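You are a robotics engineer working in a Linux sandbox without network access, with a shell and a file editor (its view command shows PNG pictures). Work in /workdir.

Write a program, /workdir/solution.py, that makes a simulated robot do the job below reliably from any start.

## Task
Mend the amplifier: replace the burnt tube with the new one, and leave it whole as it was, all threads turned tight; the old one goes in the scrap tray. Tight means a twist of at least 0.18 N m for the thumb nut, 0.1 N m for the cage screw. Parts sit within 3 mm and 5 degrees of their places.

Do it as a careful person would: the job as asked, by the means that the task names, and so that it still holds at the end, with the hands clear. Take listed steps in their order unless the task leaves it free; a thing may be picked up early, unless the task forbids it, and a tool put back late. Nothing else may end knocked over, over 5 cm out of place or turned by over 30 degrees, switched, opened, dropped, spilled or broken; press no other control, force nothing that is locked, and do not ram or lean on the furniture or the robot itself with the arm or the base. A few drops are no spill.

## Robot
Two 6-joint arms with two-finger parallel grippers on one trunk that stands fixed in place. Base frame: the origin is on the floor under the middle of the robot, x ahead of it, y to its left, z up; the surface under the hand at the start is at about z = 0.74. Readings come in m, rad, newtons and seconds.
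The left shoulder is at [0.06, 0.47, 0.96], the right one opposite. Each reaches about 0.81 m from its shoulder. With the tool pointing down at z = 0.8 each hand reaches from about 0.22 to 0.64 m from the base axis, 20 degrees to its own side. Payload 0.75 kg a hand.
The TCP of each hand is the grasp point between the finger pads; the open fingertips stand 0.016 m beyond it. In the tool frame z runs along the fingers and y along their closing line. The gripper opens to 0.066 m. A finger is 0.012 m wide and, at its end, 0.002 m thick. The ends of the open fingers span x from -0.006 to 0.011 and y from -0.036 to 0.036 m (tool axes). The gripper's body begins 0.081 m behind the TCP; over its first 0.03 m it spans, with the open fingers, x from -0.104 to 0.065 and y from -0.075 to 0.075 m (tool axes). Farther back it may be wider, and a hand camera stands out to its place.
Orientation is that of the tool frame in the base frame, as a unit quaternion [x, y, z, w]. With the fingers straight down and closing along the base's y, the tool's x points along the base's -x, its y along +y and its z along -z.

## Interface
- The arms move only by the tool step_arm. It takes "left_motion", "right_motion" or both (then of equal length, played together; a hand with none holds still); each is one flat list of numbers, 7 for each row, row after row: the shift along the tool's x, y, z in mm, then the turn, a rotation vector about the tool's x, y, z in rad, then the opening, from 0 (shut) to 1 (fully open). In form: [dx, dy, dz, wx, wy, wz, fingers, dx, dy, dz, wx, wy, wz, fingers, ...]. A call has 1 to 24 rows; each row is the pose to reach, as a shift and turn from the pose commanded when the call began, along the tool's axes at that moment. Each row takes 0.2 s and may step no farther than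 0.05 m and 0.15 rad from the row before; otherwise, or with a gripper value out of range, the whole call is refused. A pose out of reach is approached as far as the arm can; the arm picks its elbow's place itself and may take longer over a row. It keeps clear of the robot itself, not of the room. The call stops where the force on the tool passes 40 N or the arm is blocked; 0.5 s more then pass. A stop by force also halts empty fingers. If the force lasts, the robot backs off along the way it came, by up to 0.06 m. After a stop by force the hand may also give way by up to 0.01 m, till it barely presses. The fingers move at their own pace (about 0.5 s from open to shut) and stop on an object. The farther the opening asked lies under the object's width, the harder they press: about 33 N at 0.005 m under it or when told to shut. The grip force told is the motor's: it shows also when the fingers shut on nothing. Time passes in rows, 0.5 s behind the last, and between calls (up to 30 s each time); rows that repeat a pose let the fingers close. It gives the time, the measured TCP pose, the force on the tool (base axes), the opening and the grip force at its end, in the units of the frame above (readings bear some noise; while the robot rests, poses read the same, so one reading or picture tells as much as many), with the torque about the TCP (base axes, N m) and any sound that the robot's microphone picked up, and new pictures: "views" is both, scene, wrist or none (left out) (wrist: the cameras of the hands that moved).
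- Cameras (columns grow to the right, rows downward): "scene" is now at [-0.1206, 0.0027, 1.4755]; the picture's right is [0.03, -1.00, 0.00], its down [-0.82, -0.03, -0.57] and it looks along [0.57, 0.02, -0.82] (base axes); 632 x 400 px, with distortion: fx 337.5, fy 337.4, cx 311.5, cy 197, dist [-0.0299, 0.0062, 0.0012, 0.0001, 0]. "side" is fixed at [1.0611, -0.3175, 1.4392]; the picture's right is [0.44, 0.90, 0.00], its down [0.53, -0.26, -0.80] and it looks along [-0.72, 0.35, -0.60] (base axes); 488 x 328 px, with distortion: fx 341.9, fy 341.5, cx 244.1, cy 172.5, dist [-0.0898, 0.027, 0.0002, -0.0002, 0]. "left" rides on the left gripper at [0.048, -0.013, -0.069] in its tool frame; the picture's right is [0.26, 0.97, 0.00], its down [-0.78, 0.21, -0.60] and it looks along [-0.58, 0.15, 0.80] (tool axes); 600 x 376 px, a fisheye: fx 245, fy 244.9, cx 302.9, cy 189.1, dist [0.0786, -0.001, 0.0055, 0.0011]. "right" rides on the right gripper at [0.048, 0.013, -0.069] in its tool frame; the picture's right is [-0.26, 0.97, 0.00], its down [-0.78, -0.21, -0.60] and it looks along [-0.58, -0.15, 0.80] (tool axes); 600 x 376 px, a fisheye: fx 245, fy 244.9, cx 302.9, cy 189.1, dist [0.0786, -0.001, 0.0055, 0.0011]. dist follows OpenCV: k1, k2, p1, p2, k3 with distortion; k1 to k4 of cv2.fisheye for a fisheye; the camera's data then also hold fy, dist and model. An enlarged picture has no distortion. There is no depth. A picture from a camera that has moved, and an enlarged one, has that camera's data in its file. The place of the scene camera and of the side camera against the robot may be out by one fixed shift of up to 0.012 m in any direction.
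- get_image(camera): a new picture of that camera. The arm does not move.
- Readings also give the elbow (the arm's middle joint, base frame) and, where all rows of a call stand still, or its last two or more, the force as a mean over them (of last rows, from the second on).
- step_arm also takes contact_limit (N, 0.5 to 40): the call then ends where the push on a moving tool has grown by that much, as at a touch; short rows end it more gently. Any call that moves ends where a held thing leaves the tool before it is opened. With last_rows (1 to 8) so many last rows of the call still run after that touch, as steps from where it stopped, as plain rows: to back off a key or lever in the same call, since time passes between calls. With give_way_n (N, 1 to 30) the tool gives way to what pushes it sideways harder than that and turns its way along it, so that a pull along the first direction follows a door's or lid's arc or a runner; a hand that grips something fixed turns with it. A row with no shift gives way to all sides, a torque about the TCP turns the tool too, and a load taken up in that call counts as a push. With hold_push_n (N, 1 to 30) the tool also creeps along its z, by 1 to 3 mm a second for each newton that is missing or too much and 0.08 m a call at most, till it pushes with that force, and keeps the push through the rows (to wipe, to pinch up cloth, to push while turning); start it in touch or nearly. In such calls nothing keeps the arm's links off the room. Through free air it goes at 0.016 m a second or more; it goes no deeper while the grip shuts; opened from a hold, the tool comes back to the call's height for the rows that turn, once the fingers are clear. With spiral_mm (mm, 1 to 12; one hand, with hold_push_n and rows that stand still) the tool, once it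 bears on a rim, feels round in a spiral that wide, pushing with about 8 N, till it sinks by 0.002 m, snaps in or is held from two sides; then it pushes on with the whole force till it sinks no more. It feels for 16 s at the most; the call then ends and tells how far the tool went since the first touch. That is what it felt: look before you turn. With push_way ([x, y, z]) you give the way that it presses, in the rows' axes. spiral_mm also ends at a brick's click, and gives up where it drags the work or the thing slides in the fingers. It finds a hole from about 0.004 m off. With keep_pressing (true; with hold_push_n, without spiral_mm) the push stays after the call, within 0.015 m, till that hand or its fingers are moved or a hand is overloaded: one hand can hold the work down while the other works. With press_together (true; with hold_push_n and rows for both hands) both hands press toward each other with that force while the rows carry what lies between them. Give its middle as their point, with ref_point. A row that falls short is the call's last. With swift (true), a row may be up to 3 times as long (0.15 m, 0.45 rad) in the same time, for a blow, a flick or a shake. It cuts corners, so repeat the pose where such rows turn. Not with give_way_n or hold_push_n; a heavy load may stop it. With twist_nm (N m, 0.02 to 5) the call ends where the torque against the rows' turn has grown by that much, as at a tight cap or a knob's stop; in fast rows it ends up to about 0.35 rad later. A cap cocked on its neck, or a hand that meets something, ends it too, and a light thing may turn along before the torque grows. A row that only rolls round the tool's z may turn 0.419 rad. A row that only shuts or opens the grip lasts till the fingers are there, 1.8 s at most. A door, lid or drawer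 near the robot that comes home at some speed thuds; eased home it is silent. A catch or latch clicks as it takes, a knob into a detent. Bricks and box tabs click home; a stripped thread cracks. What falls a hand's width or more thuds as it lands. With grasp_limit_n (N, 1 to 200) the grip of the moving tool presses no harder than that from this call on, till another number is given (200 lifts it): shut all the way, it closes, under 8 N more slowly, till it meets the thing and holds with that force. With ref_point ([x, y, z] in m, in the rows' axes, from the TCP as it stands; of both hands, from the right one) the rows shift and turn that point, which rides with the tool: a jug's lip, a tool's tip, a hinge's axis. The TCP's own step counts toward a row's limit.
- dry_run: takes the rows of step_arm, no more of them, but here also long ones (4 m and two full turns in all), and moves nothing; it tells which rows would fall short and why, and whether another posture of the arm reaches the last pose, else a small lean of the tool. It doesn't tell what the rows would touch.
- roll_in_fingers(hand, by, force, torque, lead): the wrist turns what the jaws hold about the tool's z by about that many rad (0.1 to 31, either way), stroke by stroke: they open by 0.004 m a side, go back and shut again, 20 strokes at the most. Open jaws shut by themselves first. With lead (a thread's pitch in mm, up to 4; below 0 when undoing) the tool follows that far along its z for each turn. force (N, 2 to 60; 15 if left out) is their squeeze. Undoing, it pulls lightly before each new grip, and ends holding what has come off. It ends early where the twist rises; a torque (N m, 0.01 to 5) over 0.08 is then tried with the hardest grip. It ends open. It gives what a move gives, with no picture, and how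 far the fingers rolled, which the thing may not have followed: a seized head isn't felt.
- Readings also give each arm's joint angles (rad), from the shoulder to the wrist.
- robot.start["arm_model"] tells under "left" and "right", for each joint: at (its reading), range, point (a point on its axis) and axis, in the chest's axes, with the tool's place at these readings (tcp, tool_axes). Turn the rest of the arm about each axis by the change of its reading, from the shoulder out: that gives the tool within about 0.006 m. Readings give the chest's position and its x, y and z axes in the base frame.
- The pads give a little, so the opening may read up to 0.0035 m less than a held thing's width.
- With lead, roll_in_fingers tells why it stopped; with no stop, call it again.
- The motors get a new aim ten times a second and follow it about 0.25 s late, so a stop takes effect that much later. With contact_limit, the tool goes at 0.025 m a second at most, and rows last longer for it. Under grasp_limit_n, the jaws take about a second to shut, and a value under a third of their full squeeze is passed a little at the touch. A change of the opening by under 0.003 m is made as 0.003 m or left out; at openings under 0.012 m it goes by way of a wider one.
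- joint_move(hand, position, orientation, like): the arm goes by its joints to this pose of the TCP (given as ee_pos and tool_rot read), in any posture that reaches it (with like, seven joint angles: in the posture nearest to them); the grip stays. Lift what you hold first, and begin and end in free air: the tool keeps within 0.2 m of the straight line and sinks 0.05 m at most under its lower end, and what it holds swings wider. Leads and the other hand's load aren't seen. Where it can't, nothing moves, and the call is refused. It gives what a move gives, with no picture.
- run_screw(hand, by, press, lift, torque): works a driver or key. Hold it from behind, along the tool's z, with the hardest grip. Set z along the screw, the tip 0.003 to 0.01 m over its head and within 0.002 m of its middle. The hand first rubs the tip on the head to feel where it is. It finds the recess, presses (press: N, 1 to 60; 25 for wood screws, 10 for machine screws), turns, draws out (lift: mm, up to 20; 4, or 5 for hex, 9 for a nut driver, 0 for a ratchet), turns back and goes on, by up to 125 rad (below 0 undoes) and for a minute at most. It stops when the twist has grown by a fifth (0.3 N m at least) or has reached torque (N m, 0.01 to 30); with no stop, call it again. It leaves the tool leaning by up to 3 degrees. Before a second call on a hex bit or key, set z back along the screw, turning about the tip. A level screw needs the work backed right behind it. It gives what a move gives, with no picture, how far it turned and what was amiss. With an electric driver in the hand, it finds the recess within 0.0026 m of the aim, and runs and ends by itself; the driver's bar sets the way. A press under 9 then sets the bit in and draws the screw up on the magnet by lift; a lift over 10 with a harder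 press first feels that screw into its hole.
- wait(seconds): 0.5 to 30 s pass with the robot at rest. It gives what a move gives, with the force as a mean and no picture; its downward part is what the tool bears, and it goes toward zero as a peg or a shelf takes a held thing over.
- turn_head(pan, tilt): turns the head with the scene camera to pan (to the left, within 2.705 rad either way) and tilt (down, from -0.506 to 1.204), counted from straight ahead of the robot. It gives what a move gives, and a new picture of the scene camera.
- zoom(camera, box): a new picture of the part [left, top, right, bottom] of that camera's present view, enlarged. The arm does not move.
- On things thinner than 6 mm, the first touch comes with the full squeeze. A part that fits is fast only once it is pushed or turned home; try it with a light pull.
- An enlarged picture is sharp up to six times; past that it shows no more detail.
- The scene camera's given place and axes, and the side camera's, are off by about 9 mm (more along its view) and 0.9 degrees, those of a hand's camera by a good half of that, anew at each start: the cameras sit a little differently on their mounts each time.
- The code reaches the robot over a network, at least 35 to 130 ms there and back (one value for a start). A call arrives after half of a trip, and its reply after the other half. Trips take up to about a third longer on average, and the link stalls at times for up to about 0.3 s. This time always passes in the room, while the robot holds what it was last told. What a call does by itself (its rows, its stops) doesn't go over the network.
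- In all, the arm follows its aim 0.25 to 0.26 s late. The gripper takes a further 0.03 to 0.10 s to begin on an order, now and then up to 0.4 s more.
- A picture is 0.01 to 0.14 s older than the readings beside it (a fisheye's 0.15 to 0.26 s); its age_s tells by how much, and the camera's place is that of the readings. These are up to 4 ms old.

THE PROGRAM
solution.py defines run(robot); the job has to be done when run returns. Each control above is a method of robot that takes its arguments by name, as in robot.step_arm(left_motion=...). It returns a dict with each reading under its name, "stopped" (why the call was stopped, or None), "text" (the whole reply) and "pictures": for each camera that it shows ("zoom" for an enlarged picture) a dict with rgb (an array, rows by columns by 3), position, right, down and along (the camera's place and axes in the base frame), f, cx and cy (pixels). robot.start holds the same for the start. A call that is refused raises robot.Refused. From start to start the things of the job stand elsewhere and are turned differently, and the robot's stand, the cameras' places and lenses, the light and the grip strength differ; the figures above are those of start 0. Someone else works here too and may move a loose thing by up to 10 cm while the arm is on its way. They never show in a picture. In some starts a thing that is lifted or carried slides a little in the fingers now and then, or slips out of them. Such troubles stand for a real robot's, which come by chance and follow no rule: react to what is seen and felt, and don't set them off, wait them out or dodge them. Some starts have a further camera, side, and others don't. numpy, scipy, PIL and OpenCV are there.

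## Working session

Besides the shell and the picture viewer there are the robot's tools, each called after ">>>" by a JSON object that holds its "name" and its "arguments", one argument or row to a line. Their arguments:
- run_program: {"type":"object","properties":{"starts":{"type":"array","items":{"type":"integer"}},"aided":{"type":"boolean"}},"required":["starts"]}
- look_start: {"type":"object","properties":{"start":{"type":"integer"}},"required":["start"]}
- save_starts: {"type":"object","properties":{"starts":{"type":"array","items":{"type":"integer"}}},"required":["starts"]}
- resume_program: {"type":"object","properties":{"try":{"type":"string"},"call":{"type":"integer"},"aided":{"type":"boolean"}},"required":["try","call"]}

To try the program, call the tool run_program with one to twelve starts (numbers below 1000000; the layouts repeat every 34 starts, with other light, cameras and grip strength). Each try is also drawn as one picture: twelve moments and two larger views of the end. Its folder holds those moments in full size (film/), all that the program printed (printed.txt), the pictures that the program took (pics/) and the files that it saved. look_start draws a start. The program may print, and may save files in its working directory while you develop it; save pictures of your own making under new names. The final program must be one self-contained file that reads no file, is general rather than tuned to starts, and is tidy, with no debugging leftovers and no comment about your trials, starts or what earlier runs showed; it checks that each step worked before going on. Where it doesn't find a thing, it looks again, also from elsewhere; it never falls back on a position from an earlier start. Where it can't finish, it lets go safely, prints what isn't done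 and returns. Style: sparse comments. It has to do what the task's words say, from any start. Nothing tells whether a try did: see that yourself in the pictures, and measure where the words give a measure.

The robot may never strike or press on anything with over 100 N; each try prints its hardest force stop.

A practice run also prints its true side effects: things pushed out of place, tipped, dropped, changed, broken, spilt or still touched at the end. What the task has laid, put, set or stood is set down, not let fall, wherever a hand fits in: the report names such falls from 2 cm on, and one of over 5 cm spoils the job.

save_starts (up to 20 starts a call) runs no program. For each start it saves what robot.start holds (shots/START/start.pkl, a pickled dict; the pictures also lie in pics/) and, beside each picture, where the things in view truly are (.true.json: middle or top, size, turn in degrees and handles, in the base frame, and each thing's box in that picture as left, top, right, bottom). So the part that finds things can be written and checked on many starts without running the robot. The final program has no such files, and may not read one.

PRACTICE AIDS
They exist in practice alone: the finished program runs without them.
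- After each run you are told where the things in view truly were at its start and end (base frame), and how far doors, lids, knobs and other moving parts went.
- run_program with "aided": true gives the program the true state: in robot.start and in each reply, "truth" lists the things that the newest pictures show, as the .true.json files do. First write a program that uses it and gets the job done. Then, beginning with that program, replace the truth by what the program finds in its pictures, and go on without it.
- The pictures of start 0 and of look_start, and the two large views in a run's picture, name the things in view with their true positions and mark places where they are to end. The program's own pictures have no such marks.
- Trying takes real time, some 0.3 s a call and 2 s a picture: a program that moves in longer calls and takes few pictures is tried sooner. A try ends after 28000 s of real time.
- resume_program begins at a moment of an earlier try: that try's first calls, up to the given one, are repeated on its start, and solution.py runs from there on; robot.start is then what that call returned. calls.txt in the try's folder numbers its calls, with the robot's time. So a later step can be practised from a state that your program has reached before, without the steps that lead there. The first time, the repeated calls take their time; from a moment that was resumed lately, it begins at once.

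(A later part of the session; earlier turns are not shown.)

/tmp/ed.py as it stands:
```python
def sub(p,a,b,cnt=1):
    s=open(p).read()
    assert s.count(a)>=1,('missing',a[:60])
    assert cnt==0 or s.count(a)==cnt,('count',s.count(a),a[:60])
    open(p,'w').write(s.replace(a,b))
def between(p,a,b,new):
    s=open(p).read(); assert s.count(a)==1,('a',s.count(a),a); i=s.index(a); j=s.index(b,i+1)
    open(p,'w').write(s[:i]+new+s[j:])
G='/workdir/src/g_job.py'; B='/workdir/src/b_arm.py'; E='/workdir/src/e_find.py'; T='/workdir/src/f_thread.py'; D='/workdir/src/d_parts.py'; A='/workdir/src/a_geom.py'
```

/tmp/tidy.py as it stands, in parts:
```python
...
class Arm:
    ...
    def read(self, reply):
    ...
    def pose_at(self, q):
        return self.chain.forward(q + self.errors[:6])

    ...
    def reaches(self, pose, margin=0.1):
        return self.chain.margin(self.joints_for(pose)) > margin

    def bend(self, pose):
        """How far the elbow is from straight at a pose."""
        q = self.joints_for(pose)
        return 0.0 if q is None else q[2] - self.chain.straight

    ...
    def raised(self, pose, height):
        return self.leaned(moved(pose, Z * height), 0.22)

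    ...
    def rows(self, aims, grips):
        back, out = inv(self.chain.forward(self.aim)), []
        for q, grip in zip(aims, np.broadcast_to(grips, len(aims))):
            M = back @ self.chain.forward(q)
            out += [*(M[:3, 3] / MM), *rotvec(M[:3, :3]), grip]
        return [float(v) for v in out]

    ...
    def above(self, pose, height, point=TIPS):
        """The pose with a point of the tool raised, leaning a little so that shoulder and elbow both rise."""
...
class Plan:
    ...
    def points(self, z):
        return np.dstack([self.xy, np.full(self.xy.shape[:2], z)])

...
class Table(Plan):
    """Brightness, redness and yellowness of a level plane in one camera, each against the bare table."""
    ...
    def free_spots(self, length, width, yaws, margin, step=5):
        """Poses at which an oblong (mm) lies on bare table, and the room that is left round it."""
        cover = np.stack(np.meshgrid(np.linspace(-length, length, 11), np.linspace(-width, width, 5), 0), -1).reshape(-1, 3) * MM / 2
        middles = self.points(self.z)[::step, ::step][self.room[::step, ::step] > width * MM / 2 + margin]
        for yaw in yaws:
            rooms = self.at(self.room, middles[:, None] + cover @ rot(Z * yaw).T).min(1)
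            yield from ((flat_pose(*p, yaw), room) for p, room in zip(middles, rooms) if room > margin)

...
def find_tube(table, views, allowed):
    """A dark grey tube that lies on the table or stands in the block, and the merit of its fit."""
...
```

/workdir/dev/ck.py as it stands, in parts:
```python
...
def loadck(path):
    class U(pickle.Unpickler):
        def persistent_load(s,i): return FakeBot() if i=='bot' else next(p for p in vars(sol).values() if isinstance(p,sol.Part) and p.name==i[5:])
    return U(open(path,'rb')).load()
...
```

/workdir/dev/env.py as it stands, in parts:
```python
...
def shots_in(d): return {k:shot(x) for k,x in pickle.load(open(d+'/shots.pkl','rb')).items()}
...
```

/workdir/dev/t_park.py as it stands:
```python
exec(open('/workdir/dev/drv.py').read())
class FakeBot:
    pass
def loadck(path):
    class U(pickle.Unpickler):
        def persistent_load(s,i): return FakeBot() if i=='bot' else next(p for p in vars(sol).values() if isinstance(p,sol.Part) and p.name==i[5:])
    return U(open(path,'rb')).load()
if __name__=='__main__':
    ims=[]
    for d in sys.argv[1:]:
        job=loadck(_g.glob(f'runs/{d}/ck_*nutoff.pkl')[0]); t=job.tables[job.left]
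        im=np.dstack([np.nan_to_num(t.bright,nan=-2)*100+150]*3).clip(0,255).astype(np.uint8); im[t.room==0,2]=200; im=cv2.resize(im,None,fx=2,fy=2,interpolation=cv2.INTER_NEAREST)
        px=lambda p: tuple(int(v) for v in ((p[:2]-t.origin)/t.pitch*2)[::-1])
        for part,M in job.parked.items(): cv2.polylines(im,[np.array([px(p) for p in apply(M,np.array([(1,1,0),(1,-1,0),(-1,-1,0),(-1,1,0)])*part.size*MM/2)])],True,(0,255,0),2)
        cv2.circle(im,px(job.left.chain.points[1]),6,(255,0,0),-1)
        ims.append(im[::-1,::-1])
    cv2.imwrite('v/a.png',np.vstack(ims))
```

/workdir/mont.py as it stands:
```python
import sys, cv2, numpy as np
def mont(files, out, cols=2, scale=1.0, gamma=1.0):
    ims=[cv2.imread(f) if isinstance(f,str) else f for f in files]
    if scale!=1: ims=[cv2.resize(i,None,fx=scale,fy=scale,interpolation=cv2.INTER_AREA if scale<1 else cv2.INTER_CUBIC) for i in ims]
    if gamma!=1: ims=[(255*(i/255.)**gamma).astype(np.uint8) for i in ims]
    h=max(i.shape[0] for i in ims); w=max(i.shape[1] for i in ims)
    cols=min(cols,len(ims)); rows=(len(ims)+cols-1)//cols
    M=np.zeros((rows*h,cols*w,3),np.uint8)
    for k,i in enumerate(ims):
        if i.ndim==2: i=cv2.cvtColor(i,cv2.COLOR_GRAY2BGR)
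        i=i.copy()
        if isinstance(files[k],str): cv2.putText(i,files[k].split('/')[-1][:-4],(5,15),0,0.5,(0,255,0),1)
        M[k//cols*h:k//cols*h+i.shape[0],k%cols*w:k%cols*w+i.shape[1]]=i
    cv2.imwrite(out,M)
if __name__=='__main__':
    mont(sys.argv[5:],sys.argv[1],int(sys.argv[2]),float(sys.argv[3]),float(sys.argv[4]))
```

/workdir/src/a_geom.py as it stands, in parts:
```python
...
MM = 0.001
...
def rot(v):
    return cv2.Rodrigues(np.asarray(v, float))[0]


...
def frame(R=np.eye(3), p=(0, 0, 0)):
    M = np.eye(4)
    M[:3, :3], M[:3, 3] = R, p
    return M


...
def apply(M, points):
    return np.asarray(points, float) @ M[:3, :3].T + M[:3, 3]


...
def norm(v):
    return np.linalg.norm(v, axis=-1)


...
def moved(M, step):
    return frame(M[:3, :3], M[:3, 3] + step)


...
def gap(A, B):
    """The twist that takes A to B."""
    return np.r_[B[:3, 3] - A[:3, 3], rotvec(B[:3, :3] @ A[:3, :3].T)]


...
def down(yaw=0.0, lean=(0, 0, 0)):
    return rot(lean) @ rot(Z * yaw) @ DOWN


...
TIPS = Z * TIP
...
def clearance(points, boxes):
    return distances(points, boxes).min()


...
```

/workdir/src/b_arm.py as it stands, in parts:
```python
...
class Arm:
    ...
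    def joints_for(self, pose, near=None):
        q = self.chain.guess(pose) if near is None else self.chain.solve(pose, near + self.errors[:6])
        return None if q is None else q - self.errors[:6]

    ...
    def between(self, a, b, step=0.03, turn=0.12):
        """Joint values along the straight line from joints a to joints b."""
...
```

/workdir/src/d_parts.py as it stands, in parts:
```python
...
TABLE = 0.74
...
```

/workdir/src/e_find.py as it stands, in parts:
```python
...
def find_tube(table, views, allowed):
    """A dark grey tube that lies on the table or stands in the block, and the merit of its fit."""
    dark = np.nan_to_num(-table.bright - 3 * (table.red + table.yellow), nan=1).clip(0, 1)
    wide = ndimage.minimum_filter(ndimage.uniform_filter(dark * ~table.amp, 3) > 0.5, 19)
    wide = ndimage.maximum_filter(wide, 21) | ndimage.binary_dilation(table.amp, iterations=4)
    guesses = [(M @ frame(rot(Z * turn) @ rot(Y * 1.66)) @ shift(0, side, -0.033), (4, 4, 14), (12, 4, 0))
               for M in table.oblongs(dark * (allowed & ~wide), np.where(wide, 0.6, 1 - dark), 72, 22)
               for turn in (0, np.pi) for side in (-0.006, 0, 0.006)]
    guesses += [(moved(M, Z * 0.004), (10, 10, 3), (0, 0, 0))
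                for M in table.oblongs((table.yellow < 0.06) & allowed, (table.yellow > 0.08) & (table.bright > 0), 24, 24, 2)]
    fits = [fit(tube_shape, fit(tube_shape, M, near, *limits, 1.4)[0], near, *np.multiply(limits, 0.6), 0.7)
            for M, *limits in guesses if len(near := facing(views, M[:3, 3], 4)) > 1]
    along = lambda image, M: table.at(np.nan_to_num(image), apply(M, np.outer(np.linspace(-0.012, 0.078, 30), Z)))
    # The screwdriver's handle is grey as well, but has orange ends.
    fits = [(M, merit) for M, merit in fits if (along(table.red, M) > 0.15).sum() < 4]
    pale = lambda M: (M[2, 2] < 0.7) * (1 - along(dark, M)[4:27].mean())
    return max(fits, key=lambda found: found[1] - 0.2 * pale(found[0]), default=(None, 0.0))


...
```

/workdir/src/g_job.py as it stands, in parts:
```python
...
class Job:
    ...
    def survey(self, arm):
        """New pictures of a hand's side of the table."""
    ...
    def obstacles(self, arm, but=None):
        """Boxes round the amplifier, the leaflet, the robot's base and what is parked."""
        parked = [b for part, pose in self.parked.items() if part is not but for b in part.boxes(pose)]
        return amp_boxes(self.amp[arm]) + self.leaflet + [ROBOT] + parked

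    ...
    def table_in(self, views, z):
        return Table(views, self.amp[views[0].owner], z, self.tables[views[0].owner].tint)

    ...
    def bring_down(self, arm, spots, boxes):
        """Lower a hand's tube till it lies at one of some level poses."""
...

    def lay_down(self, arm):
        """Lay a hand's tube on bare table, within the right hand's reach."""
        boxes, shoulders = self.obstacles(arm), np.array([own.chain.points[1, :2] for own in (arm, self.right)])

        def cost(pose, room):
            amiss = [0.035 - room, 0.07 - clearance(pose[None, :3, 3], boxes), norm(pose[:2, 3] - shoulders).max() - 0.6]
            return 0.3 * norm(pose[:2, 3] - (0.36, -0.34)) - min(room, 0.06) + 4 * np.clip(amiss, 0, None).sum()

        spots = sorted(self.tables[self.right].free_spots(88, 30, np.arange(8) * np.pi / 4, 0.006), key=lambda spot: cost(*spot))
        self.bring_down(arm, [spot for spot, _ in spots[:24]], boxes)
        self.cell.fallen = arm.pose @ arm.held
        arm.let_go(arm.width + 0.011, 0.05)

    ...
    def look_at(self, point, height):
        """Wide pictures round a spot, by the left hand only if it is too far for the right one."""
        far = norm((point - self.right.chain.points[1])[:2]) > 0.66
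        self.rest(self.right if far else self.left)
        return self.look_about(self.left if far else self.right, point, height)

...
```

```bash
cd /workdir && sed -n 96,224p src/b_arm.py
```

```text
    def pose_at(self, q):
        return self.chain.forward(q + self.errors[:6])

    @property
    def pose(self):
        return self.pose_at(self.q)

    @property
    def mount(self):
        return self.eye @ frame(rot(self.errors[9:]), self.errors[6:9])

    def camera_pose(self, view):
        correction = self.pose_at(view.joints) @ inv(self.chain.forward(view.joints))
        return correction @ view.told @ frame(rot(self.errors[9:]), self.errors[6:9])

    def joints_for(self, pose, near=None):
        q = self.chain.guess(pose) if near is None else self.chain.solve(pose, near + self.errors[:6])
        return None if q is None else q - self.errors[:6]

    def reaches(self, pose, margin=0.1):
        return self.chain.margin(self.joints_for(pose)) > margin

    def bend(self, pose):
        """How far the elbow is from straight at a pose."""
        q = self.joints_for(pose)
        return 0.0 if q is None else q[2] - self.chain.straight

    def allowed(self, pose):
        """Whether the robot lets the hand down to a pose, or would meet itself there."""
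        high, low = (self.joints_for(M) for M in (self.raised(pose, 0.15), moved(pose, (-0.004, 0, -0.008))))
        if high is None or low is None:
            return False
        path = [*np.linspace(self.aim, high, 9)[1:], *np.linspace(high, low, 4)[1:]]
        rows = np.reshape(self.rows(path, 0.8), (-1, 7))
        for before, row in zip(rows, rows[1:]):
            row[3:6] = min(row[3:6], row[3:6] - 2 * np.pi * unit(row[3:6]), key=lambda turn: norm(turn - before[3:6]))
        return 'would meet' not in self.cell.call('dry_run', **{f'{self.side}_motion': rows.ravel().tolist()})['text']

    def leaned(self, pose, bend=0.36):
        """The pose, leaning about its fingertips as little as brings it into reach."""
        tips = apply(pose, TIPS)
        away = np.cross(-Z, unit((tips - self.chain.points[1]) * [1, 1, 0]))
        works = lambda lean: self.bend(about(tips, away * lean) @ pose) > bend
        low, high = 0.0, 0.0 if works(0) else 1.0
        while high - low > 0.003:
            low, high = (low, (low + high) / 2) if works((low + high) / 2) else ((low + high) / 2, high)
        return about(tips, away * high) @ pose

    def raised(self, pose, height):
        return self.leaned(moved(pose, Z * height), 0.22)

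    def over(self, tips, roll):
        """An upright hand with its fingertips at a point and its last joint at roll."""
        return self.rolled(self.leaned(frame(DOWN, tips + TIPS), 0.55), roll)

    def rolled(self, pose, roll):
        """The pose turned about its z so that the last joint stands at roll."""
        q = self.joints_for(pose)
        if q is None:
            raise Trouble(f'the {self.side} hand cannot reach {pose[:3, 3].round(3)}')
        return self.pose_at(np.r_[q[:5], roll])

    def rolling(self, aim, to, step=0.41):
        return [np.r_[aim[:5], t] for t in np.linspace(aim[5], to, int(abs(to - aim[5]) / step) + 2)[1:]]

    def three_rolls(self):
        """Rolls that show a thing from all sides, the nearest first."""
        return np.array([2.1, 0, -2.1]) * (1 if self.q[5] > 0 else -1)

    def roll(self, to, step=0.41, **options):
        self.cell.play({self: self.rolling(self.aim, to, step)}, **options)

    def rows(self, aims, grips):
        back, out = inv(self.chain.forward(self.aim)), []
        for q, grip in zip(aims, np.broadcast_to(grips, len(aims))):
            M = back @ self.chain.forward(q)
            out += [*(M[:3, 3] / MM), *rotvec(M[:3, :3]), grip]
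        return [float(v) for v in out]

    def sag(self, q, load=None, point=(0, 0, 0)):
        """How far the aim lies off the joints at rest while the tool exerts a force."""
        M, points, axes = self.chain.links(q + self.errors[:6])
        hand = (points[4] + M[:3, 3]) / 2
        lever = lambda j, at: np.cross(at - points[j], -Z) @ axes[j]
        sag = -np.array([0, 0.033 * (lever(1, points[2]) + lever(1, hand)), 0.02 * lever(2, hand),
                         0.06 * lever(3, hand), 0.03 * lever(4, hand), 0])
        load = self.load if load is None else self.load + load
        return sag + np.cross(axes, apply(M, point) - points) @ load / STIFFNESS

    def led(self, path):
        """Aims that lead the joints along a path through their friction."""
        aims, last, lead = [], self.q, np.clip(self.aim - self.q - self.sag(self.q), -BAND, BAND)
        for q in path:
            lead = np.clip(lead + 4 * (q - last), -BAND, BAND)
            aims.append(q + self.sag(q) + lead)
            last = q
        return aims

    def need(self, pose):
        q = self.joints_for(pose)
        if self.chain.margin(q) < 0:
            raise Trouble(f'the {self.side} hand cannot reach {pose[:3, 3].round(3)}')
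        return q

    def above(self, pose, height, point=TIPS):
        """The pose with a point of the tool raised, leaning a little so that shoulder and elbow both rise."""
        q, goal = self.need(pose), apply(pose, point) + Z * height
        tangent = unit(np.cross(Z, goal - self.chain.points[1]))
        axes = np.array([Z, np.cross(tangent, Z)])
        q[2] = max(q[2] - 1.5 * height, min(q[2], self.chain.straight + 0.2))
        for _ in range(4):
            M, J = self.chain.jacobian(q + self.errors[:6])
            J[:3] += np.cross(J[3:].T, M[:3, :3] @ point).T
            error = np.r_[goal - apply(M, point), axes @ gap(M, pose)[3:]]
            q[[0, 1, 3, 4, 5]] += np.linalg.solve(np.vstack([J[:3], axes @ J[3:]])[:, [0, 1, 3, 4, 5]], error)
        return self.pose_at(q)

    def aim_for(self, pose):
        q = self.need(moved(pose, self.bias))
        return q + self.sag(q) + self.lead

    def place(self, pose, point=TIPS, height=0.014):
        """Come down to a pose from a little way up, each joint from a fixed side, and learn from the miss."""
        if self.adrift:
            self.go(self.above(self.pose, height, point))
            self.cell.anchor(self, self.q + self.sag(self.q))
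        run = self.need(self.above(pose, height, point)) - self.need(pose)
        J = self.chain.jacobian(self.q)[1]
```

```bash
cd /workdir && cat > /tmp/t12.py <<'E'
exec(open('/workdir/dev/ck.py').read())
job=loadck(_g.glob('runs/093_start605/ck_*_p2.pkl')[0]); arm=job.left
rng=np.random.default_rng(0); rows=[]
for _ in range(4000):
    p=np.r_[rng.uniform(0.18,0.65),rng.uniform(-0.15,0.65),rng.uniform(0.76,0.95)]; lean=rng.normal(size=2)*rng.choice([0,0.4])
    pose=frame(rot([*lean,0])@down(rng.uniform(-np.pi,np.pi)),p)
    if pose[2,2]>-0.6 or not all(arm.reaches(moved(pose,Z*u)) for u in (0,0.05)): continue
    for h in (0.014,0.048):
        A=arm.above(pose,h); res=norm(apply(A,TIPS)-apply(pose,TIPS)-Z*h)
        rows.append((h,norm(gap(A,pose)[3:]),res,arm.reaches(A,0),arm.bend(pose),norm(lean)))
R=np.array(rows)
for h in (0.014,0.048):
  for up in (0,1):
    r=R[(R[:,0]==h)&((R[:,5]>0)==up)]; print(h,up,len(r),'lean pct',np.percentile(r[:,1],[50,90,97,99,100]).round(3),'res>1mm',(r[:,2]>1e-3).sum(),'unreach',(r[:,3]==0).sum(),'bend of bad',np.sort(r[r[:,1]>0.04+4*h,4]).round(1)[::6])
E
python /tmp/t12.py; grep -v "^#   miss\| zoom \|get_image\|^# fit" runs/095_start605/log.txt | cut -c1-170 | sed -n 63,92p
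```

```text
0.014 0 1391 lean pct [0.007 0.018 0.022 0.025 0.05 ] res>1mm 0 unreach 0 bend of bad []
0.014 1 1206 lean pct [0.01  0.025 0.037 0.048 0.086] res>1mm 0 unreach 1 bend of bad []
0.048 0 1391 lean pct [0.025 0.055 0.075 0.1   0.196] res>1mm 0 unreach 0 bend of bad []
0.048 1 1206 lean pct [0.03  0.078 0.117 0.14  0.441] res>1mm 5 unreach 2 bend of bad [1.7]
74 805.1 l place<hover<grasp n=9 tip=[269.4 191.4 792.2] tilt=[  8.4 -29. ] q6=-0.695 bend=2.31 w=45.1 sq=0 F=[-0.1 -2.1  4.9] 
75 807.3 l lower<grasp<take_up n=8 tip=[270.7 193.8 755.9] tilt=[ 11.  -31.9] q6=-1.462 bend=2.36 w=44.8 sq=0 F=[ 3.7 -0.7  9.5] 
76 809.8 l place<hover<grasp n=9 tip=[270.5 191.5 755.7] tilt=[ 10.6 -32.1] q6=-1.443 bend=2.36 w=45.1 sq=0 F=[ 3.  -3.2  6.7] 
77 810.9 l set_grip<grasp<take_up n=1 tip=[270.  191.1 755.6] tilt=[ 10.9 -32.5] q6=-1.475 bend=2.36 w=31.4 sq=32 F=[ 2.8 -4.8  7.5] 
78 812.5 l go<take_up<pick_tube n=5 tip=[271.1 192.  788.4] tilt=[ 11.4 -32.6] q6=-1.258 bend=2.38 w=31.4 sq=32 F=[  8.3  -5.5 -11.5] 
79 812.5 dry_run allowed<first_possible<bring_down every row is in reach
80 819.6 l go<travel<bring_down n=24 tip=[242.8 129.7 980.1] tilt=[ -5.  -22.2] q6=0.003 bend=1.74 w=31.4 sq=32 F=[-7.7  9.2 -4.8] 
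81 823.6 l go<travel<bring_down n=17 tip=[219.9  66.9 806.5] tilt=[-14.1  -3.6] q6=-0.706 bend=1.49 w=31.4 sq=32 F=[ 2.7 -1.8  5. ] 
82 825.6 l place<hover<bring_down n=6 tip=[219.4  67.  791.5] tilt=[-14.   -3.7] q6=-0.719 bend=1.50 w=31.4 sq=33 F=[0.  1.5 4.2] 
83 827.4 l place<hover<bring_down n=6 tip=[218.5  65.8 787.4] tilt=[-14.   -3.8] q6=-0.721 bend=1.50 w=31.4 sq=32 F=[ 2.2 -3.4  5.4] 
84 830.9 l lower<bring_down<lay_down n=14 tip=[220.6  65.  755. ] tilt=[-14.1  -4.1] q6=-0.753 bend=1.50 w=31.4 sq=32 F=[ 1.6 -0.9 14.1] 
85 832.1 l set_grip<let_go<lay_down n=1 tip=[220.5  64.9 754.9] tilt=[-14.1  -4.1] q6=-0.753 bend=1.50 w=42.3 sq=0 F=[ 0.5 -1.2 -0.6] 
86 834.0 l go<let_go<lay_down n=6 tip=[222.2  67.2 805.1] tilt=[-14.6  -1.1] q6=-0.666 bend=1.44 w=42.3 sq=0 F=[-0.1  1.1 -9.2] 
87 838.4 l go<travel<rest n=18 tip=[ 297.6  380.7 1046.4] tilt=[ 0.9 -0. ] q6=-0.175 bend=1.74 w=42.3 sq=0 F=[11.1 -5.   4.3] 
88 839.2 r set_grip<look_about<look_at n=1 tip=[ 296.9 -379.9 1046.3] tilt=[-0.   0.3] q6=-0.127 bend=1.71 w=66.1 sq=0 F=[ 1.1  0.9 -0.1] 
89 845.0 r go<travel<look_about n=24 tip=[226.8  25.5 986. ] tilt=[1.2 3.1] q6=-1.913 bend=0.73 w=66.1 sq=0 F=[ -6.1 -19.   -5.5] 
90 846.6 r go<travel<look_about n=5 tip=[221.4  59.6 965.4] tilt=[1.2 4. ] q6=-2.099 bend=0.56 w=66.1 sq=0 F=[ 6.2 20.1  7. ] 
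92 848.8 r roll<look_about<look_at n=7 tip=[220.2  58.9 965.7] tilt=[1.1 3.9] q6=-0.009 bend=0.56 w=66.1 sq=0 F=[1.7 5.5 0.2] 
94 851.0 r roll<look_about<look_at n=7 tip=[220.2  59.5 966.2] tilt=[1.1 4. ] q6=2.094 bend=0.56 w=66.1 sq=0 F=[ 6.7 21.   7.4] 
96 853.2 l go<travel<rest n=1 tip=[ 298.1  380.9 1045.1] tilt=[ 0.3 -0.1] q6=-0.185 bend=1.74 w=42.3 sq=0 F=[-9.   2.  -7.6] 
97 854.1 r set_grip<look_about<look_at n=1 tip=[220.3  59.2 965.8] tilt=[1. 4.] q6=2.095 bend=0.56 w=66.1 sq=0 F=[ 4.9 16.8  5.5] 
98 856.4 r go<travel<look_about n=8 tip=[202.3 102.9 923.5] tilt=[2.4 9.4] q6=2.100 bend=0.56 w=66.1 sq=0 F=[ 8.6 35.2  4.3] 
100 858.5 r roll<look_about<look_at n=7 tip=[201.7 103.4 928. ] tilt=[2.7 9.6] q6=0.007 bend=0.55 w=66.1 sq=0 F=[ 3.7 15.7  0.4] 
102 860.7 r roll<look_about<look_at n=7 tip=[200.7 102.6 925.1] tilt=[2.2 9.4] q6=-2.100 bend=0.56 w=66.1 sq=0 F=[-1.4 -2.6 -9.1] 
# close 0.0
104 863.3 l go<travel<rest n=1 tip=[ 299.4  380.5 1045.9] tilt=[ 0.4 -0.2] q6=-0.186 bend=1.73 w=42.3 sq=0 F=[-7.2  2.1 -4.8] 
105 864.2 r set_grip<survey<locate_tube n=1 tip=[201.  103.  926.9] tilt=[2.3 9.6] q6=-2.100 bend=0.56 w=66.1 sq=0 F=[ 0.2  1.  -6.2] 
106 869.7 r go<travel<survey n=24 tip=[ 442.8 -424.6 1034.4] tilt=[  9.7 -13.7] q6=-1.891 bend=1.43 w=66.1 sq=0 F=[-14.5  -4.4  -8. ] 
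107 870.5 r go<travel<survey n=1 tip=[ 443.  -424.6 1034.6] tilt=[  9.7 -13.7] q6=-1.891 bend=1.42 w=66.1 sq=0 F=[-13.4  -2.4  -7.2] 
109 873.9 r go<travel<survey n=13 tip=[ 437.  -244.7 1036.4] tilt=[ -6.1 -15.9] q6=-0.623 bend=0.71 w=66.1 sq=0 F=[-18.  -14.3 -10.7] 
```

```bash
cd /workdir && python - <<'E'
exec(open('/tmp/ed.py').read())
sub(G,"        far = norm((point - self.right.chain.points[1])[:2]) > 0.66\n","        far = norm((point - self.right.chain.points[1])[:2]) > 0.64 and point[1] > 0\n")
between(G,"    def lay_down(self, arm):","        self.bring_down(arm, [spot for",
'''    def lay_down(self, arm):
        """Lay a hand's tube on bare table, within the right hand's reach."""
        table = self.tables[arm] if arm is self.right else self.table_in(self.survey(self.right), TABLE)
        boxes, shoulders = self.obstacles(arm), np.array([own.chain.points[1, :2] for own in (arm, self.right)])

        def cost(pose, room):
            free = clearance(apply(pose, np.outer((-0.044, 0, 0.044), X)), boxes)
            amiss = [0.035 - room, 0.06 - free, norm(pose[:2, 3] - shoulders).max() - 0.55]
            return 0.3 * norm(pose[:2, 3] - (0.36, -0.34)) - min(room, 0.06) + 4 * np.clip(amiss, 0, None).sum()

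        spots = sorted(table.free_spots(88, 30, np.arange(8) * np.pi / 4, 0.006), key=lambda spot: cost(*spot))
''')
E
cat > /tmp/t13.py <<'E'
exec(open('/workdir/dev/ck.py').read())
job=loadck(_g.glob('runs/093_start605/ck_*_p2.pkl')[0]); arm=job.left
rng=np.random.default_rng(0); rows=[]
for _ in range(9000):
    p=np.r_[rng.uniform(0.18,0.45),rng.uniform(0.1,0.65),rng.uniform(0.76,0.8)]; lean=rng.normal(size=2)*0.5
    pose=frame(rot([*lean,0])@down(rng.uniform(-np.pi,np.pi)),p)
    if pose[2,2]>-0.6 or not all(arm.reaches(moved(pose,Z*u)) for u in (0,0.05)): continue
    h=0.048; A=arm.above(pose,h); res=norm(apply(A,TIPS)-apply(pose,TIPS)-Z*h); q=arm.joints_for(pose); qa=arm.joints_for(A)
    rows.append((abs(q[4]),norm(gap(A,pose)[3:]),res,np.abs(qa-q).max() if qa is not None else 9))
R=np.array(rows)
for lo in np.arange(0,1.6,0.15):
    r=R[(R[:,0]>=lo)&(R[:,0]<lo+0.15)]
    if len(r): print(round(lo,2),len(r),'lean',np.percentile(r[:,1],[50,95,100]).round(2),'res',(r[:,2]>1e-3).sum(),'dq',np.percentile(r[:,3],[50,95,100]).round(2))
E
python /tmp/t13.py; grep -n "def margin" -A8 src/b_arm.py
```

```text
0.3 464 lean [0.06 0.1  2.66] res 29 dq [0.43 1.32 5.5 ]
0.45 734 lean [0.07 0.13 2.81] res 43 dq [0.35 1.09 5.68]
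0.6 933 lean [0.08 0.16 2.95] res 50 dq [0.28 1.   9.  ]
0.75 1022 lean [0.08 0.21 2.91] res 72 dq [0.25 0.88 9.  ]
0.9 848 lean [0.09 0.24 2.47] res 27 dq [0.23 0.68 9.  ]
1.05 736 lean [0.09 0.19 3.1 ] res 11 dq [0.21 0.33 9.  ]
1.2 576 lean [0.09 0.17 0.22] res 0 dq [0.2  0.26 0.3 ]
1.35 401 lean [0.09 0.16 0.18] res 0 dq [0.19 0.24 0.26]
1.5 224 lean [0.09 0.14 0.16] res 0 dq [0.19 0.23 0.25]
66:    def margin(self, q):
67-        if q is None:
68-            return -1.0
69-        return min((q - self.low).min(), (self.high - q).min(), q[2] - self.straight - 0.12, q[4] - 0.2)
70-
71-
72-class Arm:
73-    """One arm. Joint values are those that are read; poses are true ones."""
74-
```

```bash
cd /workdir && python - <<'E'
exec(open('/tmp/ed.py').read())
sub(B,'''np.vstack([J[:3], axes @ J[3:]])[:, [0, 1, 3, 4, 5]], error)
        return self.pose_at(q)
''','''np.vstack([J[:3], axes @ J[3:]])[:, [0, 1, 3, 4, 5]], error)
        M = self.pose_at(q)
        sound = norm(goal - apply(M, point)) < 0.5 * MM and norm(gap(M, pose)[3:]) < 0.03 + 4 * abs(height) and self.reaches(M, 0)
        return M if sound else self.raised(pose, height)
''')
E
python /tmp/t13.py; python /tmp/t12.py
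```

```text
0.3 464 lean [0.06 0.09 0.12] res 0 dq [0.43 1.14 5.48]
0.45 734 lean [0.07 0.11 0.15] res 0 dq [0.32 0.92 5.55]
0.6 933 lean [0.07 0.14 0.22] res 0 dq [0.28 0.78 5.5 ]
0.75 1022 lean [0.08 0.17 0.22] res 0 dq [0.25 0.65 5.6 ]
0.9 848 lean [0.08 0.17 0.22] res 0 dq [0.22 0.42 0.69]
1.05 736 lean [0.08 0.17 0.22] res 0 dq [0.21 0.31 0.44]
1.2 576 lean [0.09 0.17 0.22] res 0 dq [0.2  0.26 0.3 ]
1.35 401 lean [0.09 0.16 0.18] res 0 dq [0.19 0.24 0.26]
1.5 224 lean [0.09 0.14 0.16] res 0 dq [0.19 0.23 0.25]
0.014 0 1391 lean pct [0.007 0.018 0.022 0.025 0.05 ] res>1mm 0 unreach 0 bend of bad []
0.014 1 1206 lean pct [0.01  0.025 0.037 0.048 0.07 ] res>1mm 0 unreach 0 bend of bad []
0.048 0 1391 lean pct [0.025 0.055 0.075 0.1   0.196] res>1mm 0 unreach 0 bend of bad []
0.048 1 1206 lean pct [0.029 0.077 0.113 0.134 0.189] res>1mm 0 unreach 0 bend of bad []
```

>>> {"name": "resume_program", "arguments": {
  "try": "093_start605",
  "call": 340
}}

```text
start 605: the program ran to its end; ended at 1830 s after 649 calls; force stops 0; side effects: none; picture: runs/096_start605/film.png
truly, at the start (base frame, m): tube retainer bar middle [0.359, 0.084, 0.879], turned -90.0 degrees; tube cage middle [0.359, 0.06, 0.873], turned -90.0 degrees; rectifier tube middle [0.359, -0.006, 0.838], turned -90.0 degrees; tube middle [0.359, 0.048, 0.842], turned -90.0 degrees; tube middle [0.226, -0.018, 0.755], turned 40.0 degrees; thumb nut middle [0.359, 0.084, 0.893], turned -90.0 degrees; cage screw middle [0.359, 0.168, 0.916], turned -90.0 degrees; cage screw middle [0.359, -0.048, 0.916], turned -90.0 degrees; burnt tube middle [0.359, 0.12, 0.842], turned -90.0 degrees; scrap top [0.405, -0.283, 0.744], turned 161.0 degrees; tube power amplifier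 middle [0.395, 0.06, 0.829], turned -90.0 degrees; cross screwdriver middle [0.419, -0.137, 0.755], turned 8.0 degrees; scrap tray middle [0.405, -0.283, 0.756], turned 161.0 degrees; leaflet middle [0.681, -0.017, 0.873], turned -80.0 degrees
truly, at the end (base frame, m): tube retainer bar middle [0.396, 0.278, 0.746], turned 0.0 degrees; tube cage middle [0.454, 0.429, 0.817], turned 0.0 degrees; rectifier tube middle [0.359, -0.006, 0.838], turned -90.0 degrees; tube middle [0.359, 0.048, 0.842], turned -90.0 degrees; tube middle [0.202, 0.184, 0.756], turned -6.0 degrees; thumb nut middle [0.26, 0.278, 0.748], turned 34.0 degrees; cage screw middle [0.346, 0.429, 0.86], turned 138.0 degrees; cage screw middle [0.561, 0.43, 0.86], turned 131.0 degrees; burnt tube middle [0.403, -0.289, 0.759], turned -41.0 degrees; scrap top [0.405, -0.283, 0.744], turned 161.0 degrees; tube power amplifier middle [0.395, 0.06, 0.829], turned -90.0 degrees; leaflet middle [0.681, -0.017, 0.873], turned -80.0 degrees; scrap tray middle [0.405, -0.283, 0.756], turned 161.0 degrees; cross screwdriver middle [0.419, -0.137, 0.755], turned 8.0 degrees; medium diffuser block middle [0.53, -0.585, 0.778], turned 95.0 degrees
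restored /workdir/runs/093_start605/ck_622.6_p2.pkl
plug the new tube in: resumed
   at call 0 ('Trouble', ['step:112'])
plug the new tube in: something has slipped out of the left hand
   at call 33 ('Lost', ['step:113', 'fit_new:960', 'pick_tube:831', 'lay_down:702', 'survey:55', 'rest:51', 'travel:305', 'go:294', 'drive:283', 'play:368'])
plug the new tube in: the tube is not in sight
   at call 237 ('Trouble', ['step:113', 'fit_new:960', 'pick_tube:828', 'locate_tube:788'])
plug the new tube in: the tube is not in sight
   at call 447 ('Trouble', ['step:113', 'fit_new:960', 'pick_tube:828', 'locate_tube:788'])
plug the new tube in: the tube is not in sight
   at call 649 ('Trouble', ['step:113', 'fit_new:960', 'pick_tube:828', 'locate_tube:788'])
GAVE UP at new
[] t=1830 n=649 real=1169 cpu=173
```

```bash
cd /workdir && grep -v "^#   miss\| zoom \|get_image\|^# fit" runs/096_start605/log.txt | cut -c1-170 | sed -n 19,52p; cat > /tmp/t14.py <<'E'
exec(open('/workdir/dev/ck.py').read())
S=shots_in('runs/096_start605'); job=loadck(_g.glob('runs/093_start605/ck_*_p2.pkl')[0])
p=np.array([0.202,0.184,0.756]); near=[k for k,v in S.items() if v.model and norm(v.pose[:2,3]-p[:2])<0.17 and v.pose[2,3]<1.08]
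print([(k,S[k].pose[:3,3].round(2).tolist()) for k in near])
E
python /tmp/t14.py; sed -n 30,50p dev/env.py
```

```text
# grip 0.033 [ 10.3 -32.2] [[0.0, 0.585, 0.811, -0.01], [0.0, -0.811, 0.585, -0.007], [1.0, 0.0, 0.0, 0.007]]
23 701.9 l set_grip<grasp<take_up n=1 tip=[231.3 185.2 929. ] tilt=[0.5 0.4] q6=2.111 bend=1.79 w=45.1 sq=0 F=[ 1.3 -1.2  3.3] 
24 707.4 l go<travel<grasp n=24 tip=[268.2 191.4 881.3] tilt=[  5.5 -39.2] q6=-0.457 bend=2.33 w=45.1 sq=0 F=[2.  1.3 6. ] 
25 709.2 l go<travel<grasp n=6 tip=[269.4 193.3 807.9] tilt=[ 10.9 -32.4] q6=-0.990 bend=2.37 w=45.1 sq=0 F=[-6.8  7.   4.9] 
26 712.7 l place<hover<grasp n=14 tip=[269.8 193.9 793.3] tilt=[  8.4 -28.9] q6=-0.679 bend=2.32 w=45.1 sq=0 F=[ 1.5 -1.9  3.8] 
27 715.3 l place<hover<grasp n=10 tip=[270.4 191.7 792.1] tilt=[  8.6 -28.8] q6=-0.696 bend=2.31 w=45.1 sq=0 F=[ 2.3 -0.7  4. ] 
28 718.0 l place<hover<grasp n=10 tip=[269.  191.8 790. ] tilt=[  8.6 -28.8] q6=-0.728 bend=2.32 w=45.1 sq=0 F=[ 0.6 -1.2  4.5] 
29 720.3 l lower<grasp<take_up n=8 tip=[269.4 193.5 756.2] tilt=[ 11.2 -31.8] q6=-1.490 bend=2.37 w=45.1 sq=0 F=[ 4.  -2.2  6.8] 
30 722.7 l place<hover<grasp n=9 tip=[269.3 191.2 757.7] tilt=[ 11.1 -32.1] q6=-1.472 bend=2.37 w=45.1 sq=0 F=[ 2.6 -3.   6.4] 
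31 724.3 l set_grip<grasp<take_up n=1 tip=[268.4 190.8 757.4] tilt=[ 10.8 -32.4] q6=-1.471 bend=2.37 w=31.4 sq=32 F=[-1.1 -2.2  7.7] 
32 725.9 l go<take_up<pick_tube n=5 tip=[269.2 191.6 791.2] tilt=[ 11.3 -32.5] q6=-1.236 bend=2.38 w=31.4 sq=32 F=[  9.   -4.9 -10.1] 
33 728.5 l go<travel<rest n=24 tip=[268.2 192.1 883.5] tilt=[  4.3 -42.3] q6=-0.653 bend=2.35 w=0.0 sq=22 F=[-2.6 -0.9  2.3] stopped in row 7 (left hand): the held thing 
# TROUBLE something has slipped out of the left hand Lost ['step:113', 'fit_new:960', 'pick_tube:831', 'lay_down:702', 'survey:55', 'rest:51', 'travel:305', 'go:294', 'dr
34 729.6 l set_grip<back_off<attempt n=1 tip=[268.1 192.  883.5] tilt=[  4.3 -42.3] q6=-0.653 bend=2.35 w=30.0 sq=0 F=[-2.4  0.1  1.8] 
35 731.0 l go<back_off<attempt n=4 tip=[267.3 220.8 912.9] tilt=[  4.8 -42.7] q6=-0.509 bend=2.37 w=30.0 sq=0 F=[10.2 -7.6 -6.3] 
36 732.1 r go<travel<rest n=1 tip=[ 300.1 -379.7 1040.8] tilt=[-0.4 -0.2] q6=-0.133 bend=1.72 w=66.1 sq=0 F=[-9.7 -4.3 -6.7] 
37 733.2 l set_grip<look_about<look_at n=1 tip=[266.1 221.6 912.9] tilt=[  4.7 -42.6] q6=-0.503 bend=2.38 w=66.1 sq=0 F=[10.  -7.1 -5.3] 
38 734.7 l go<travel<look_about n=4 tip=[266.3 220.8 983.2] tilt=[  5.2 -43. ] q6=-0.128 bend=2.25 w=66.1 sq=0 F=[ 2.5 -0.4 -9.4] 
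39 735.5 joint_move anchor<travel<look_about 
40 741.0 l go<travel<look_about n=24 tip=[274.3 197.8 978.3] tilt=[-2.7 -3.5] q6=-1.952 bend=1.64 w=66.1 sq=0 F=[-7.1  9.9 -5.7] 
41 742.7 l go<travel<look_about n=5 tip=[275.9 195.4 958.5] tilt=[-0.2  0.2] q6=-2.100 bend=1.66 w=66.1 sq=0 F=[ 1.4 -0.7  5.8] 
43 744.8 l roll<look_about<look_at n=7 tip=[275.7 196.1 956.9] tilt=[-0.1  0.3] q6=-0.006 bend=1.67 w=66.1 sq=0 F=[0.6 1.3 3.7] 
45 747.0 l roll<look_about<look_at n=7 tip=[274.9 196.  956.7] tilt=[-0.2  0.3] q6=2.095 bend=1.67 w=66.1 sq=0 F=[ 2.1 -1.6  4.2] 
47 749.2 r go<travel<rest n=1 tip=[ 300.4 -379.3 1041.6] tilt=[-0.5 -0.2] q6=-0.133 bend=1.71 w=66.1 sq=0 F=[12.5  5.   6.7] 
48 750.0 l set_grip<look_about<look_at n=1 tip=[274.6 196.3 955.9] tilt=[-0.3  0.4] q6=2.096 bend=1.67 w=66.1 sq=0 F=[ 0.5 -0.2  2.7] 
49 755.1 l go<travel<look_about n=22 tip=[606.7 514.4 938.3] tilt=[0.7 0. ] q6=2.097 bend=0.60 w=66.1 sq=0 F=[ 7.3 -0.4  1.5] 
51 757.3 l roll<look_about<look_at n=7 tip=[606.4 514.1 937.6] tilt=[ 0.6 -0. ] q6=0.002 bend=0.60 w=66.1 sq=0 F=[15.5  1.2  4.2] 
53 759.5 l roll<look_about<look_at n=7 tip=[606.5 514.5 936.2] tilt=[ 0.7 -0. ] q6=-2.094 bend=0.61 w=66.1 sq=0 F=[21.   3.2  4. ] 
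# close 0.13646380655331378
55 761.5 r go<travel<rest n=1 tip=[ 299.7 -379.6 1043.6] tilt=[-0.2 -0.1] q6=-0.132 bend=1.71 w=66.1 sq=0 F=[-2.4 -1.2 -8.6] 
56 762.3 l set_grip<look_about<look_at n=1 tip=[606.3 514.4 936. ] tilt=[ 0.6 -0. ] q6=-2.094 bend=0.61 w=66.1 sq=0 F=[16.7  1.6  3.4] 
57 765.2 l go<travel<look_about n=11 tip=[709.  535.7 937.2] tilt=[25.   2.7] q6=-2.101 bend=0.55 w=66.1 sq=0 F=[21.5  3.3  4. ] 
59 767.3 l roll<look_about<look_at n=7 tip=[709.3 535.8 935.1] tilt=[25.1  2.7] q6=-0.005 bend=0.56 w=66.1 sq=0 F=[ 2.3  0.2 -2.3] 
61 769.5 l roll<look_about<look_at n=7 tip=[709.8 535.8 937.3] tilt=[25.2  2.7] q6=2.095 bend=0.56 w=66.1 sq=0 F=[21.2  2.   4.1] 
[(2, [0.18, 0.03, 1.04]), (3, [0.22, 0.14, 1.01]), (4, [0.2, 0.22, 1.01]), (5, [0.28, 0.19, 1.02]), (7, [0.24, 0.22, 1.04]), (8, [0.32, 0.21, 1.04]), (9, [0.27, 0.15, 1.04]), (65, [0.24, 0.22, 1.04]), (66, [0.32, 0.21, 1.04]), (67, [0.27, 0.15, 1.04]), (80, [0.25, 0.19, 1.01]), (81, [0.18, 0.22, 1.01]), (82, [0.19, 0.14, 1.01]), (102, [0.25, 0.18, 1.01]), (103, [0.18, 0.21, 1.01]), (104, [0.19, 0.13, 1.01]), (121, [0.27, 0.15, 1.04]), (122, [0.24, 0.22, 1.04]), (123, [0.32, 0.21, 1.04]), (136, [0.25, 0.18, 1.01]), (137, [0.18, 0.21, 1.01]), (138, [0.19, 0.13, 1.01]), (139, [0.24, 0.23, 1.01]), (140, [0.16, 0.25, 1.01]), (141, [0.18, 0.18, 1.01]), (158, [0.25, 0.18, 1.01]), (159, [0.18, 0.21, 1.01]), (160, [0.19, 0.13, 1.01])]
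def shot(d):
    p=dict(rgb=d['rgb'],f=d['focal'][0],fy=d['focal'][1],cx=d['centre'][0],cy=d['centre'][1],model=d['model'],dist=d['dist'],right=d['pose'][:3,0],down=d['pose'][:3,1],along=d['pose'][:3,2],position=d['pose'][:3,3])
    v=View(p); v.tool=d['tool']; return v
def shots(n): return {k:shot(d) for k,d in load(n,'shots.pkl').items()}
def quick(robot,n=None,anchor=True):
    n=start_no() if n is None else n
    rb=Rec(robot); now=robot.start; resumed=now['clock']>0
    if resumed: rb.start=pickle.load(open(f'/workdir/shots/{n}/start.pkl','rb'))
    cell=Cell(rb); cell.reply=now
    for a,e in zip(cell.arms,pickle.load(open(f'/workdir/dev/cal/{n}.pkl','rb'))): a.errors=e; a.read(now); a.grip=min(1,a.width/OPEN) if a.squeeze<3 else 0
    for a in cell.arms:
        a.aim=a.q+a.sag(a.q)
        if anchor: cell.anchor(a,a.aim)
    return rb,cell
def roll(arm,q6,step=0.4,**o):
    a=arm.aim.copy(); n=int(np.ceil(abs(q6-a[5])/step)); path=[np.r_[a[:5],t] for t in np.linspace(a[5],q6,max(n,1)+1)[1:]]
    return arm.cell.play({arm:path},**o)
def done(rb): rb.save(); pickle.dump(SHOTS,open('shots.pkl','wb'))
def aim_at(arm,point,eye_dir,dist,roll=0):
    """tool pose with the camera looking at point from direction eye_dir, gripper body as high as possible"""
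    z=-unit(eye_dir); best=None
```

```bash
cd /workdir && cat > /tmp/t14.py <<'E'
exec(open('/workdir/dev/ck.py').read())
S=shots_in('runs/096_start605'); job=loadck(_g.glob('runs/093_start605/ck_*_p2.pkl')[0]); arm=job.left
rows=[]
for ks in ((7,8,9),(80,81,82)):
    vs=[S[k] for k in ks]; t=Table(vs,job.amp[arm],TABLE+0.015,job.tables[arm].tint)
    dark=np.nan_to_num(-t.bright-3*(t.red+t.yellow),nan=1).clip(0,1)
    wide=ndimage.minimum_filter(ndimage.uniform_filter(dark*~t.amp,3)>0.5,19); wide=ndimage.maximum_filter(wide,21)|ndimage.binary_dilation(t.amp,iterations=4)
    im=np.dstack([255-dark*255]*3).astype(np.uint8); im[wide,2]=200
    im=cv2.resize(im[:100,230:350][::-1,::-1],(432,360),interpolation=cv2.INTER_NEAREST)
    rows.append(np.hstack([cv2.resize((255*(v.rgb[...,::-1]/255.)**0.7).astype(np.uint8),(574,360)) for v in vs[:2]]+[im]))
    g,m=find_tube(t,vs,norm(t.xy-(0.2,0.18))<0.14); print(None if g is None else (apply(g,Z*0.03),g[:3,2]),m)
cv2.imwrite('v/a.png',np.vstack(rows))
E
rm -f v/a.png; python /tmp/t14.py
```

```text
Traceback (most recent call last):
  File "/tmp/t14.py", line 11, in <module>
    g,m=find_tube(t,vs,norm(t.xy-(0.2,0.18))<0.14); print(None if g is None else (apply(g,Z*0.03),g[:3,2]),m)
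        ~~~~~~~~~^^^^^^^^^^^^^^^^^^^^^^^^^^^^^^^^^
  File "/workdir/src/e_find.py", line 200, in find_tube
    fits = [fit(tube_shape, fit(tube_shape, M, near, *limits, 1.4)[0], near, *np.multiply(limits, 0.6), 0.7)
                            ~~~^^^^^^^^^^^^^^^^^^^^^^^^^^^^^^^^^^^
  File "<string>", line 28, in fit_logged
  File "<string>", line 22, in note
NameError: name 'LOG' is not defined
```

View /workdir/v/a.png

```text
The path /workdir/v/a.png does not exist. Please provide a valid path.
```

```bash
cd /workdir && echo "sol.fit=_fit; fit=_fit; LOG=open('/dev/null','w')" >> dev/ck.py && python /tmp/t14.py
```

```text
(array([0.2831, 0.0882, 0.7892]), array([0., 0., 1.])) 0.19410644302381144
(array([0.1884, 0.2189, 0.755 ]), array([-0.7272,  0.6833, -0.0648])) 0.2583098955999334
```

View /workdir/v/a.png

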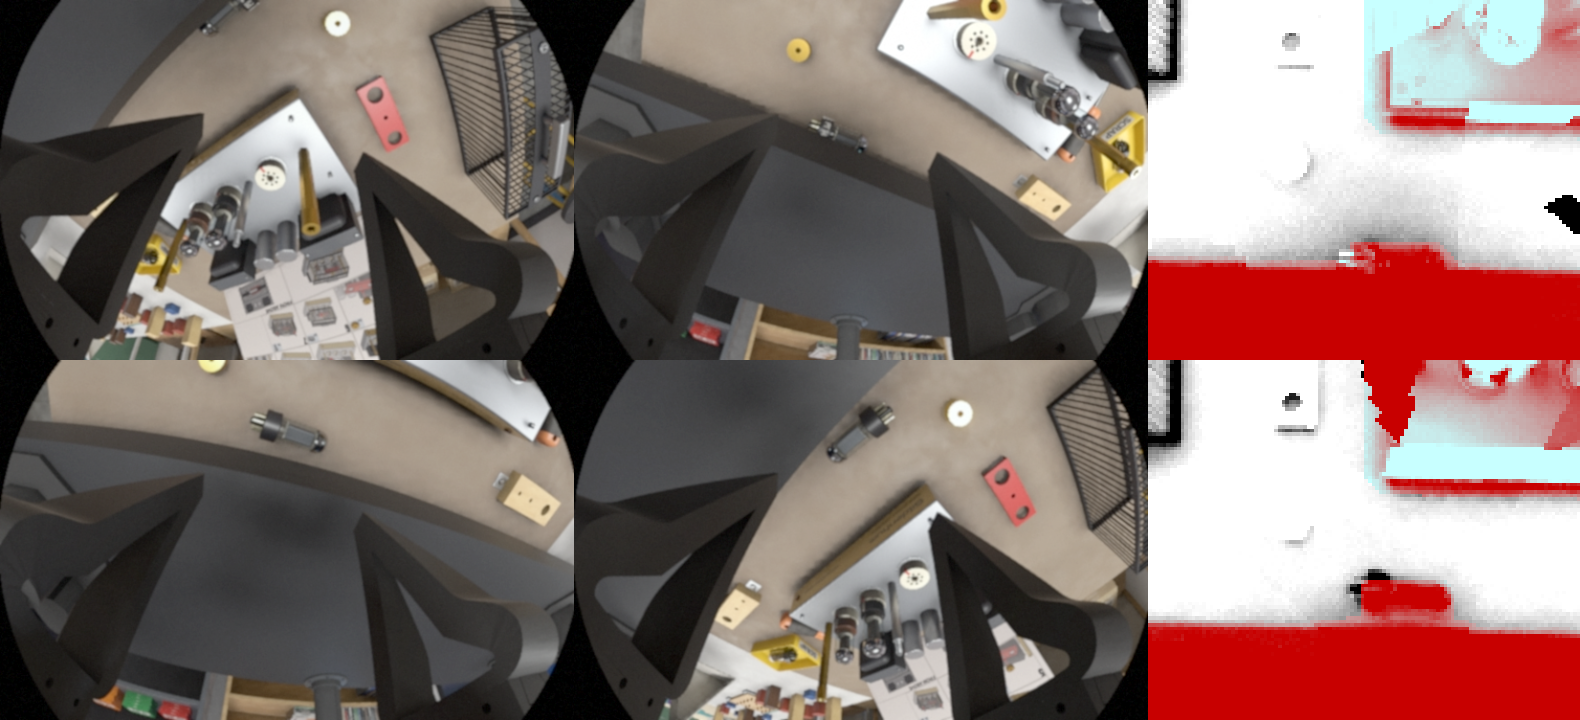

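```bash
cd /workdir && python - <<'E'
exec(open('/tmp/ed.py').read())
sub(E,'''    wide = ndimage.minimum_filter(ndimage.uniform_filter(dark * ~table.amp, 3) > 0.5, 19)
    wide = ndimage.maximum_filter(wide, 21) | ndimage.binary_dilation(table.amp, iterations=4)
''','''    robot = table.xy[..., 0] < 0.18
    wide = ndimage.minimum_filter(ndimage.uniform_filter(dark * ~(table.amp | robot), 3) > 0.5, 19)
    wide = ndimage.maximum_filter(wide, 21) | ndimage.binary_dilation(table.amp, iterations=4) | robot
''')
E
python /tmp/t14.py; ls dev/t_tube*; cat dev/t_tube3.py 2>/dev/null | head -30
```

```text
(array([0.2831, 0.0882, 0.7892]), array([0., 0., 1.])) 0.19410644302381144
(array([0.2052, 0.1785, 0.7564]), array([-0.0999, -0.9929, -0.0645])) 0.5144591723345645
dev/t_tube.py
dev/t_tube2.py
dev/t_tube3.py
exec(open('/workdir/dev/t_park.py').read().split("if __name__")[0])
sol.LOG=LOG=open('/dev/null','w')
cases=pickle.load(open('/tmp/tube_cases.pkl','rb')); part=int(sys.argv[1])
def show(name,M,m,ref):
    e=99 if M is None else max(norm((apply(M,Z*z)-apply(ref,Z*z))[:2]) for z in (0,0.06))*1000
    mid=99 if M is None else norm((apply(M,Z*.03)-apply(ref,Z*.03))[:2])*1000
    return f'{name} err {e:.0f} mid {mid:.0f} m {m:.2f}',e,mid
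bad=0
for c in cases[part::2]:
    views=[shot(v) for v in c['views']]; t=Table(views,c['amp'],TABLE+0.015,c['tint']); mid=apply(c['pose'],Z*0.03)
    s,e,_=show(c['run'],*find_tube(t,views,(norm(t.xy-mid[:2])<0.14)&~t.tray),c['pose'])
    if e>4.5: print('close',s,flush=True)
first={}
for c in cases: first.setdefault(c['run'],c)
for run,c in list(first.items())[part::2]:
    ck=_g.glob(f'runs/{run}/ck_*scrap.pkl')
    if not ck: continue
    job=loadck(ck[0]); arm=job.right; views=job.views[arm]; t=job.table_in(arm,views,TABLE+0.015); t0=time.time()
    s,e,mid=show(run,*find_tube(t,views,(norm(t.xy-arm.chain.points[1,:2])<0.68)&~t.tray),c['pose'])
    print('survey',s,'XX'*int(mid>30),f'{time.time()-t0:.0f}s',flush=True)
```

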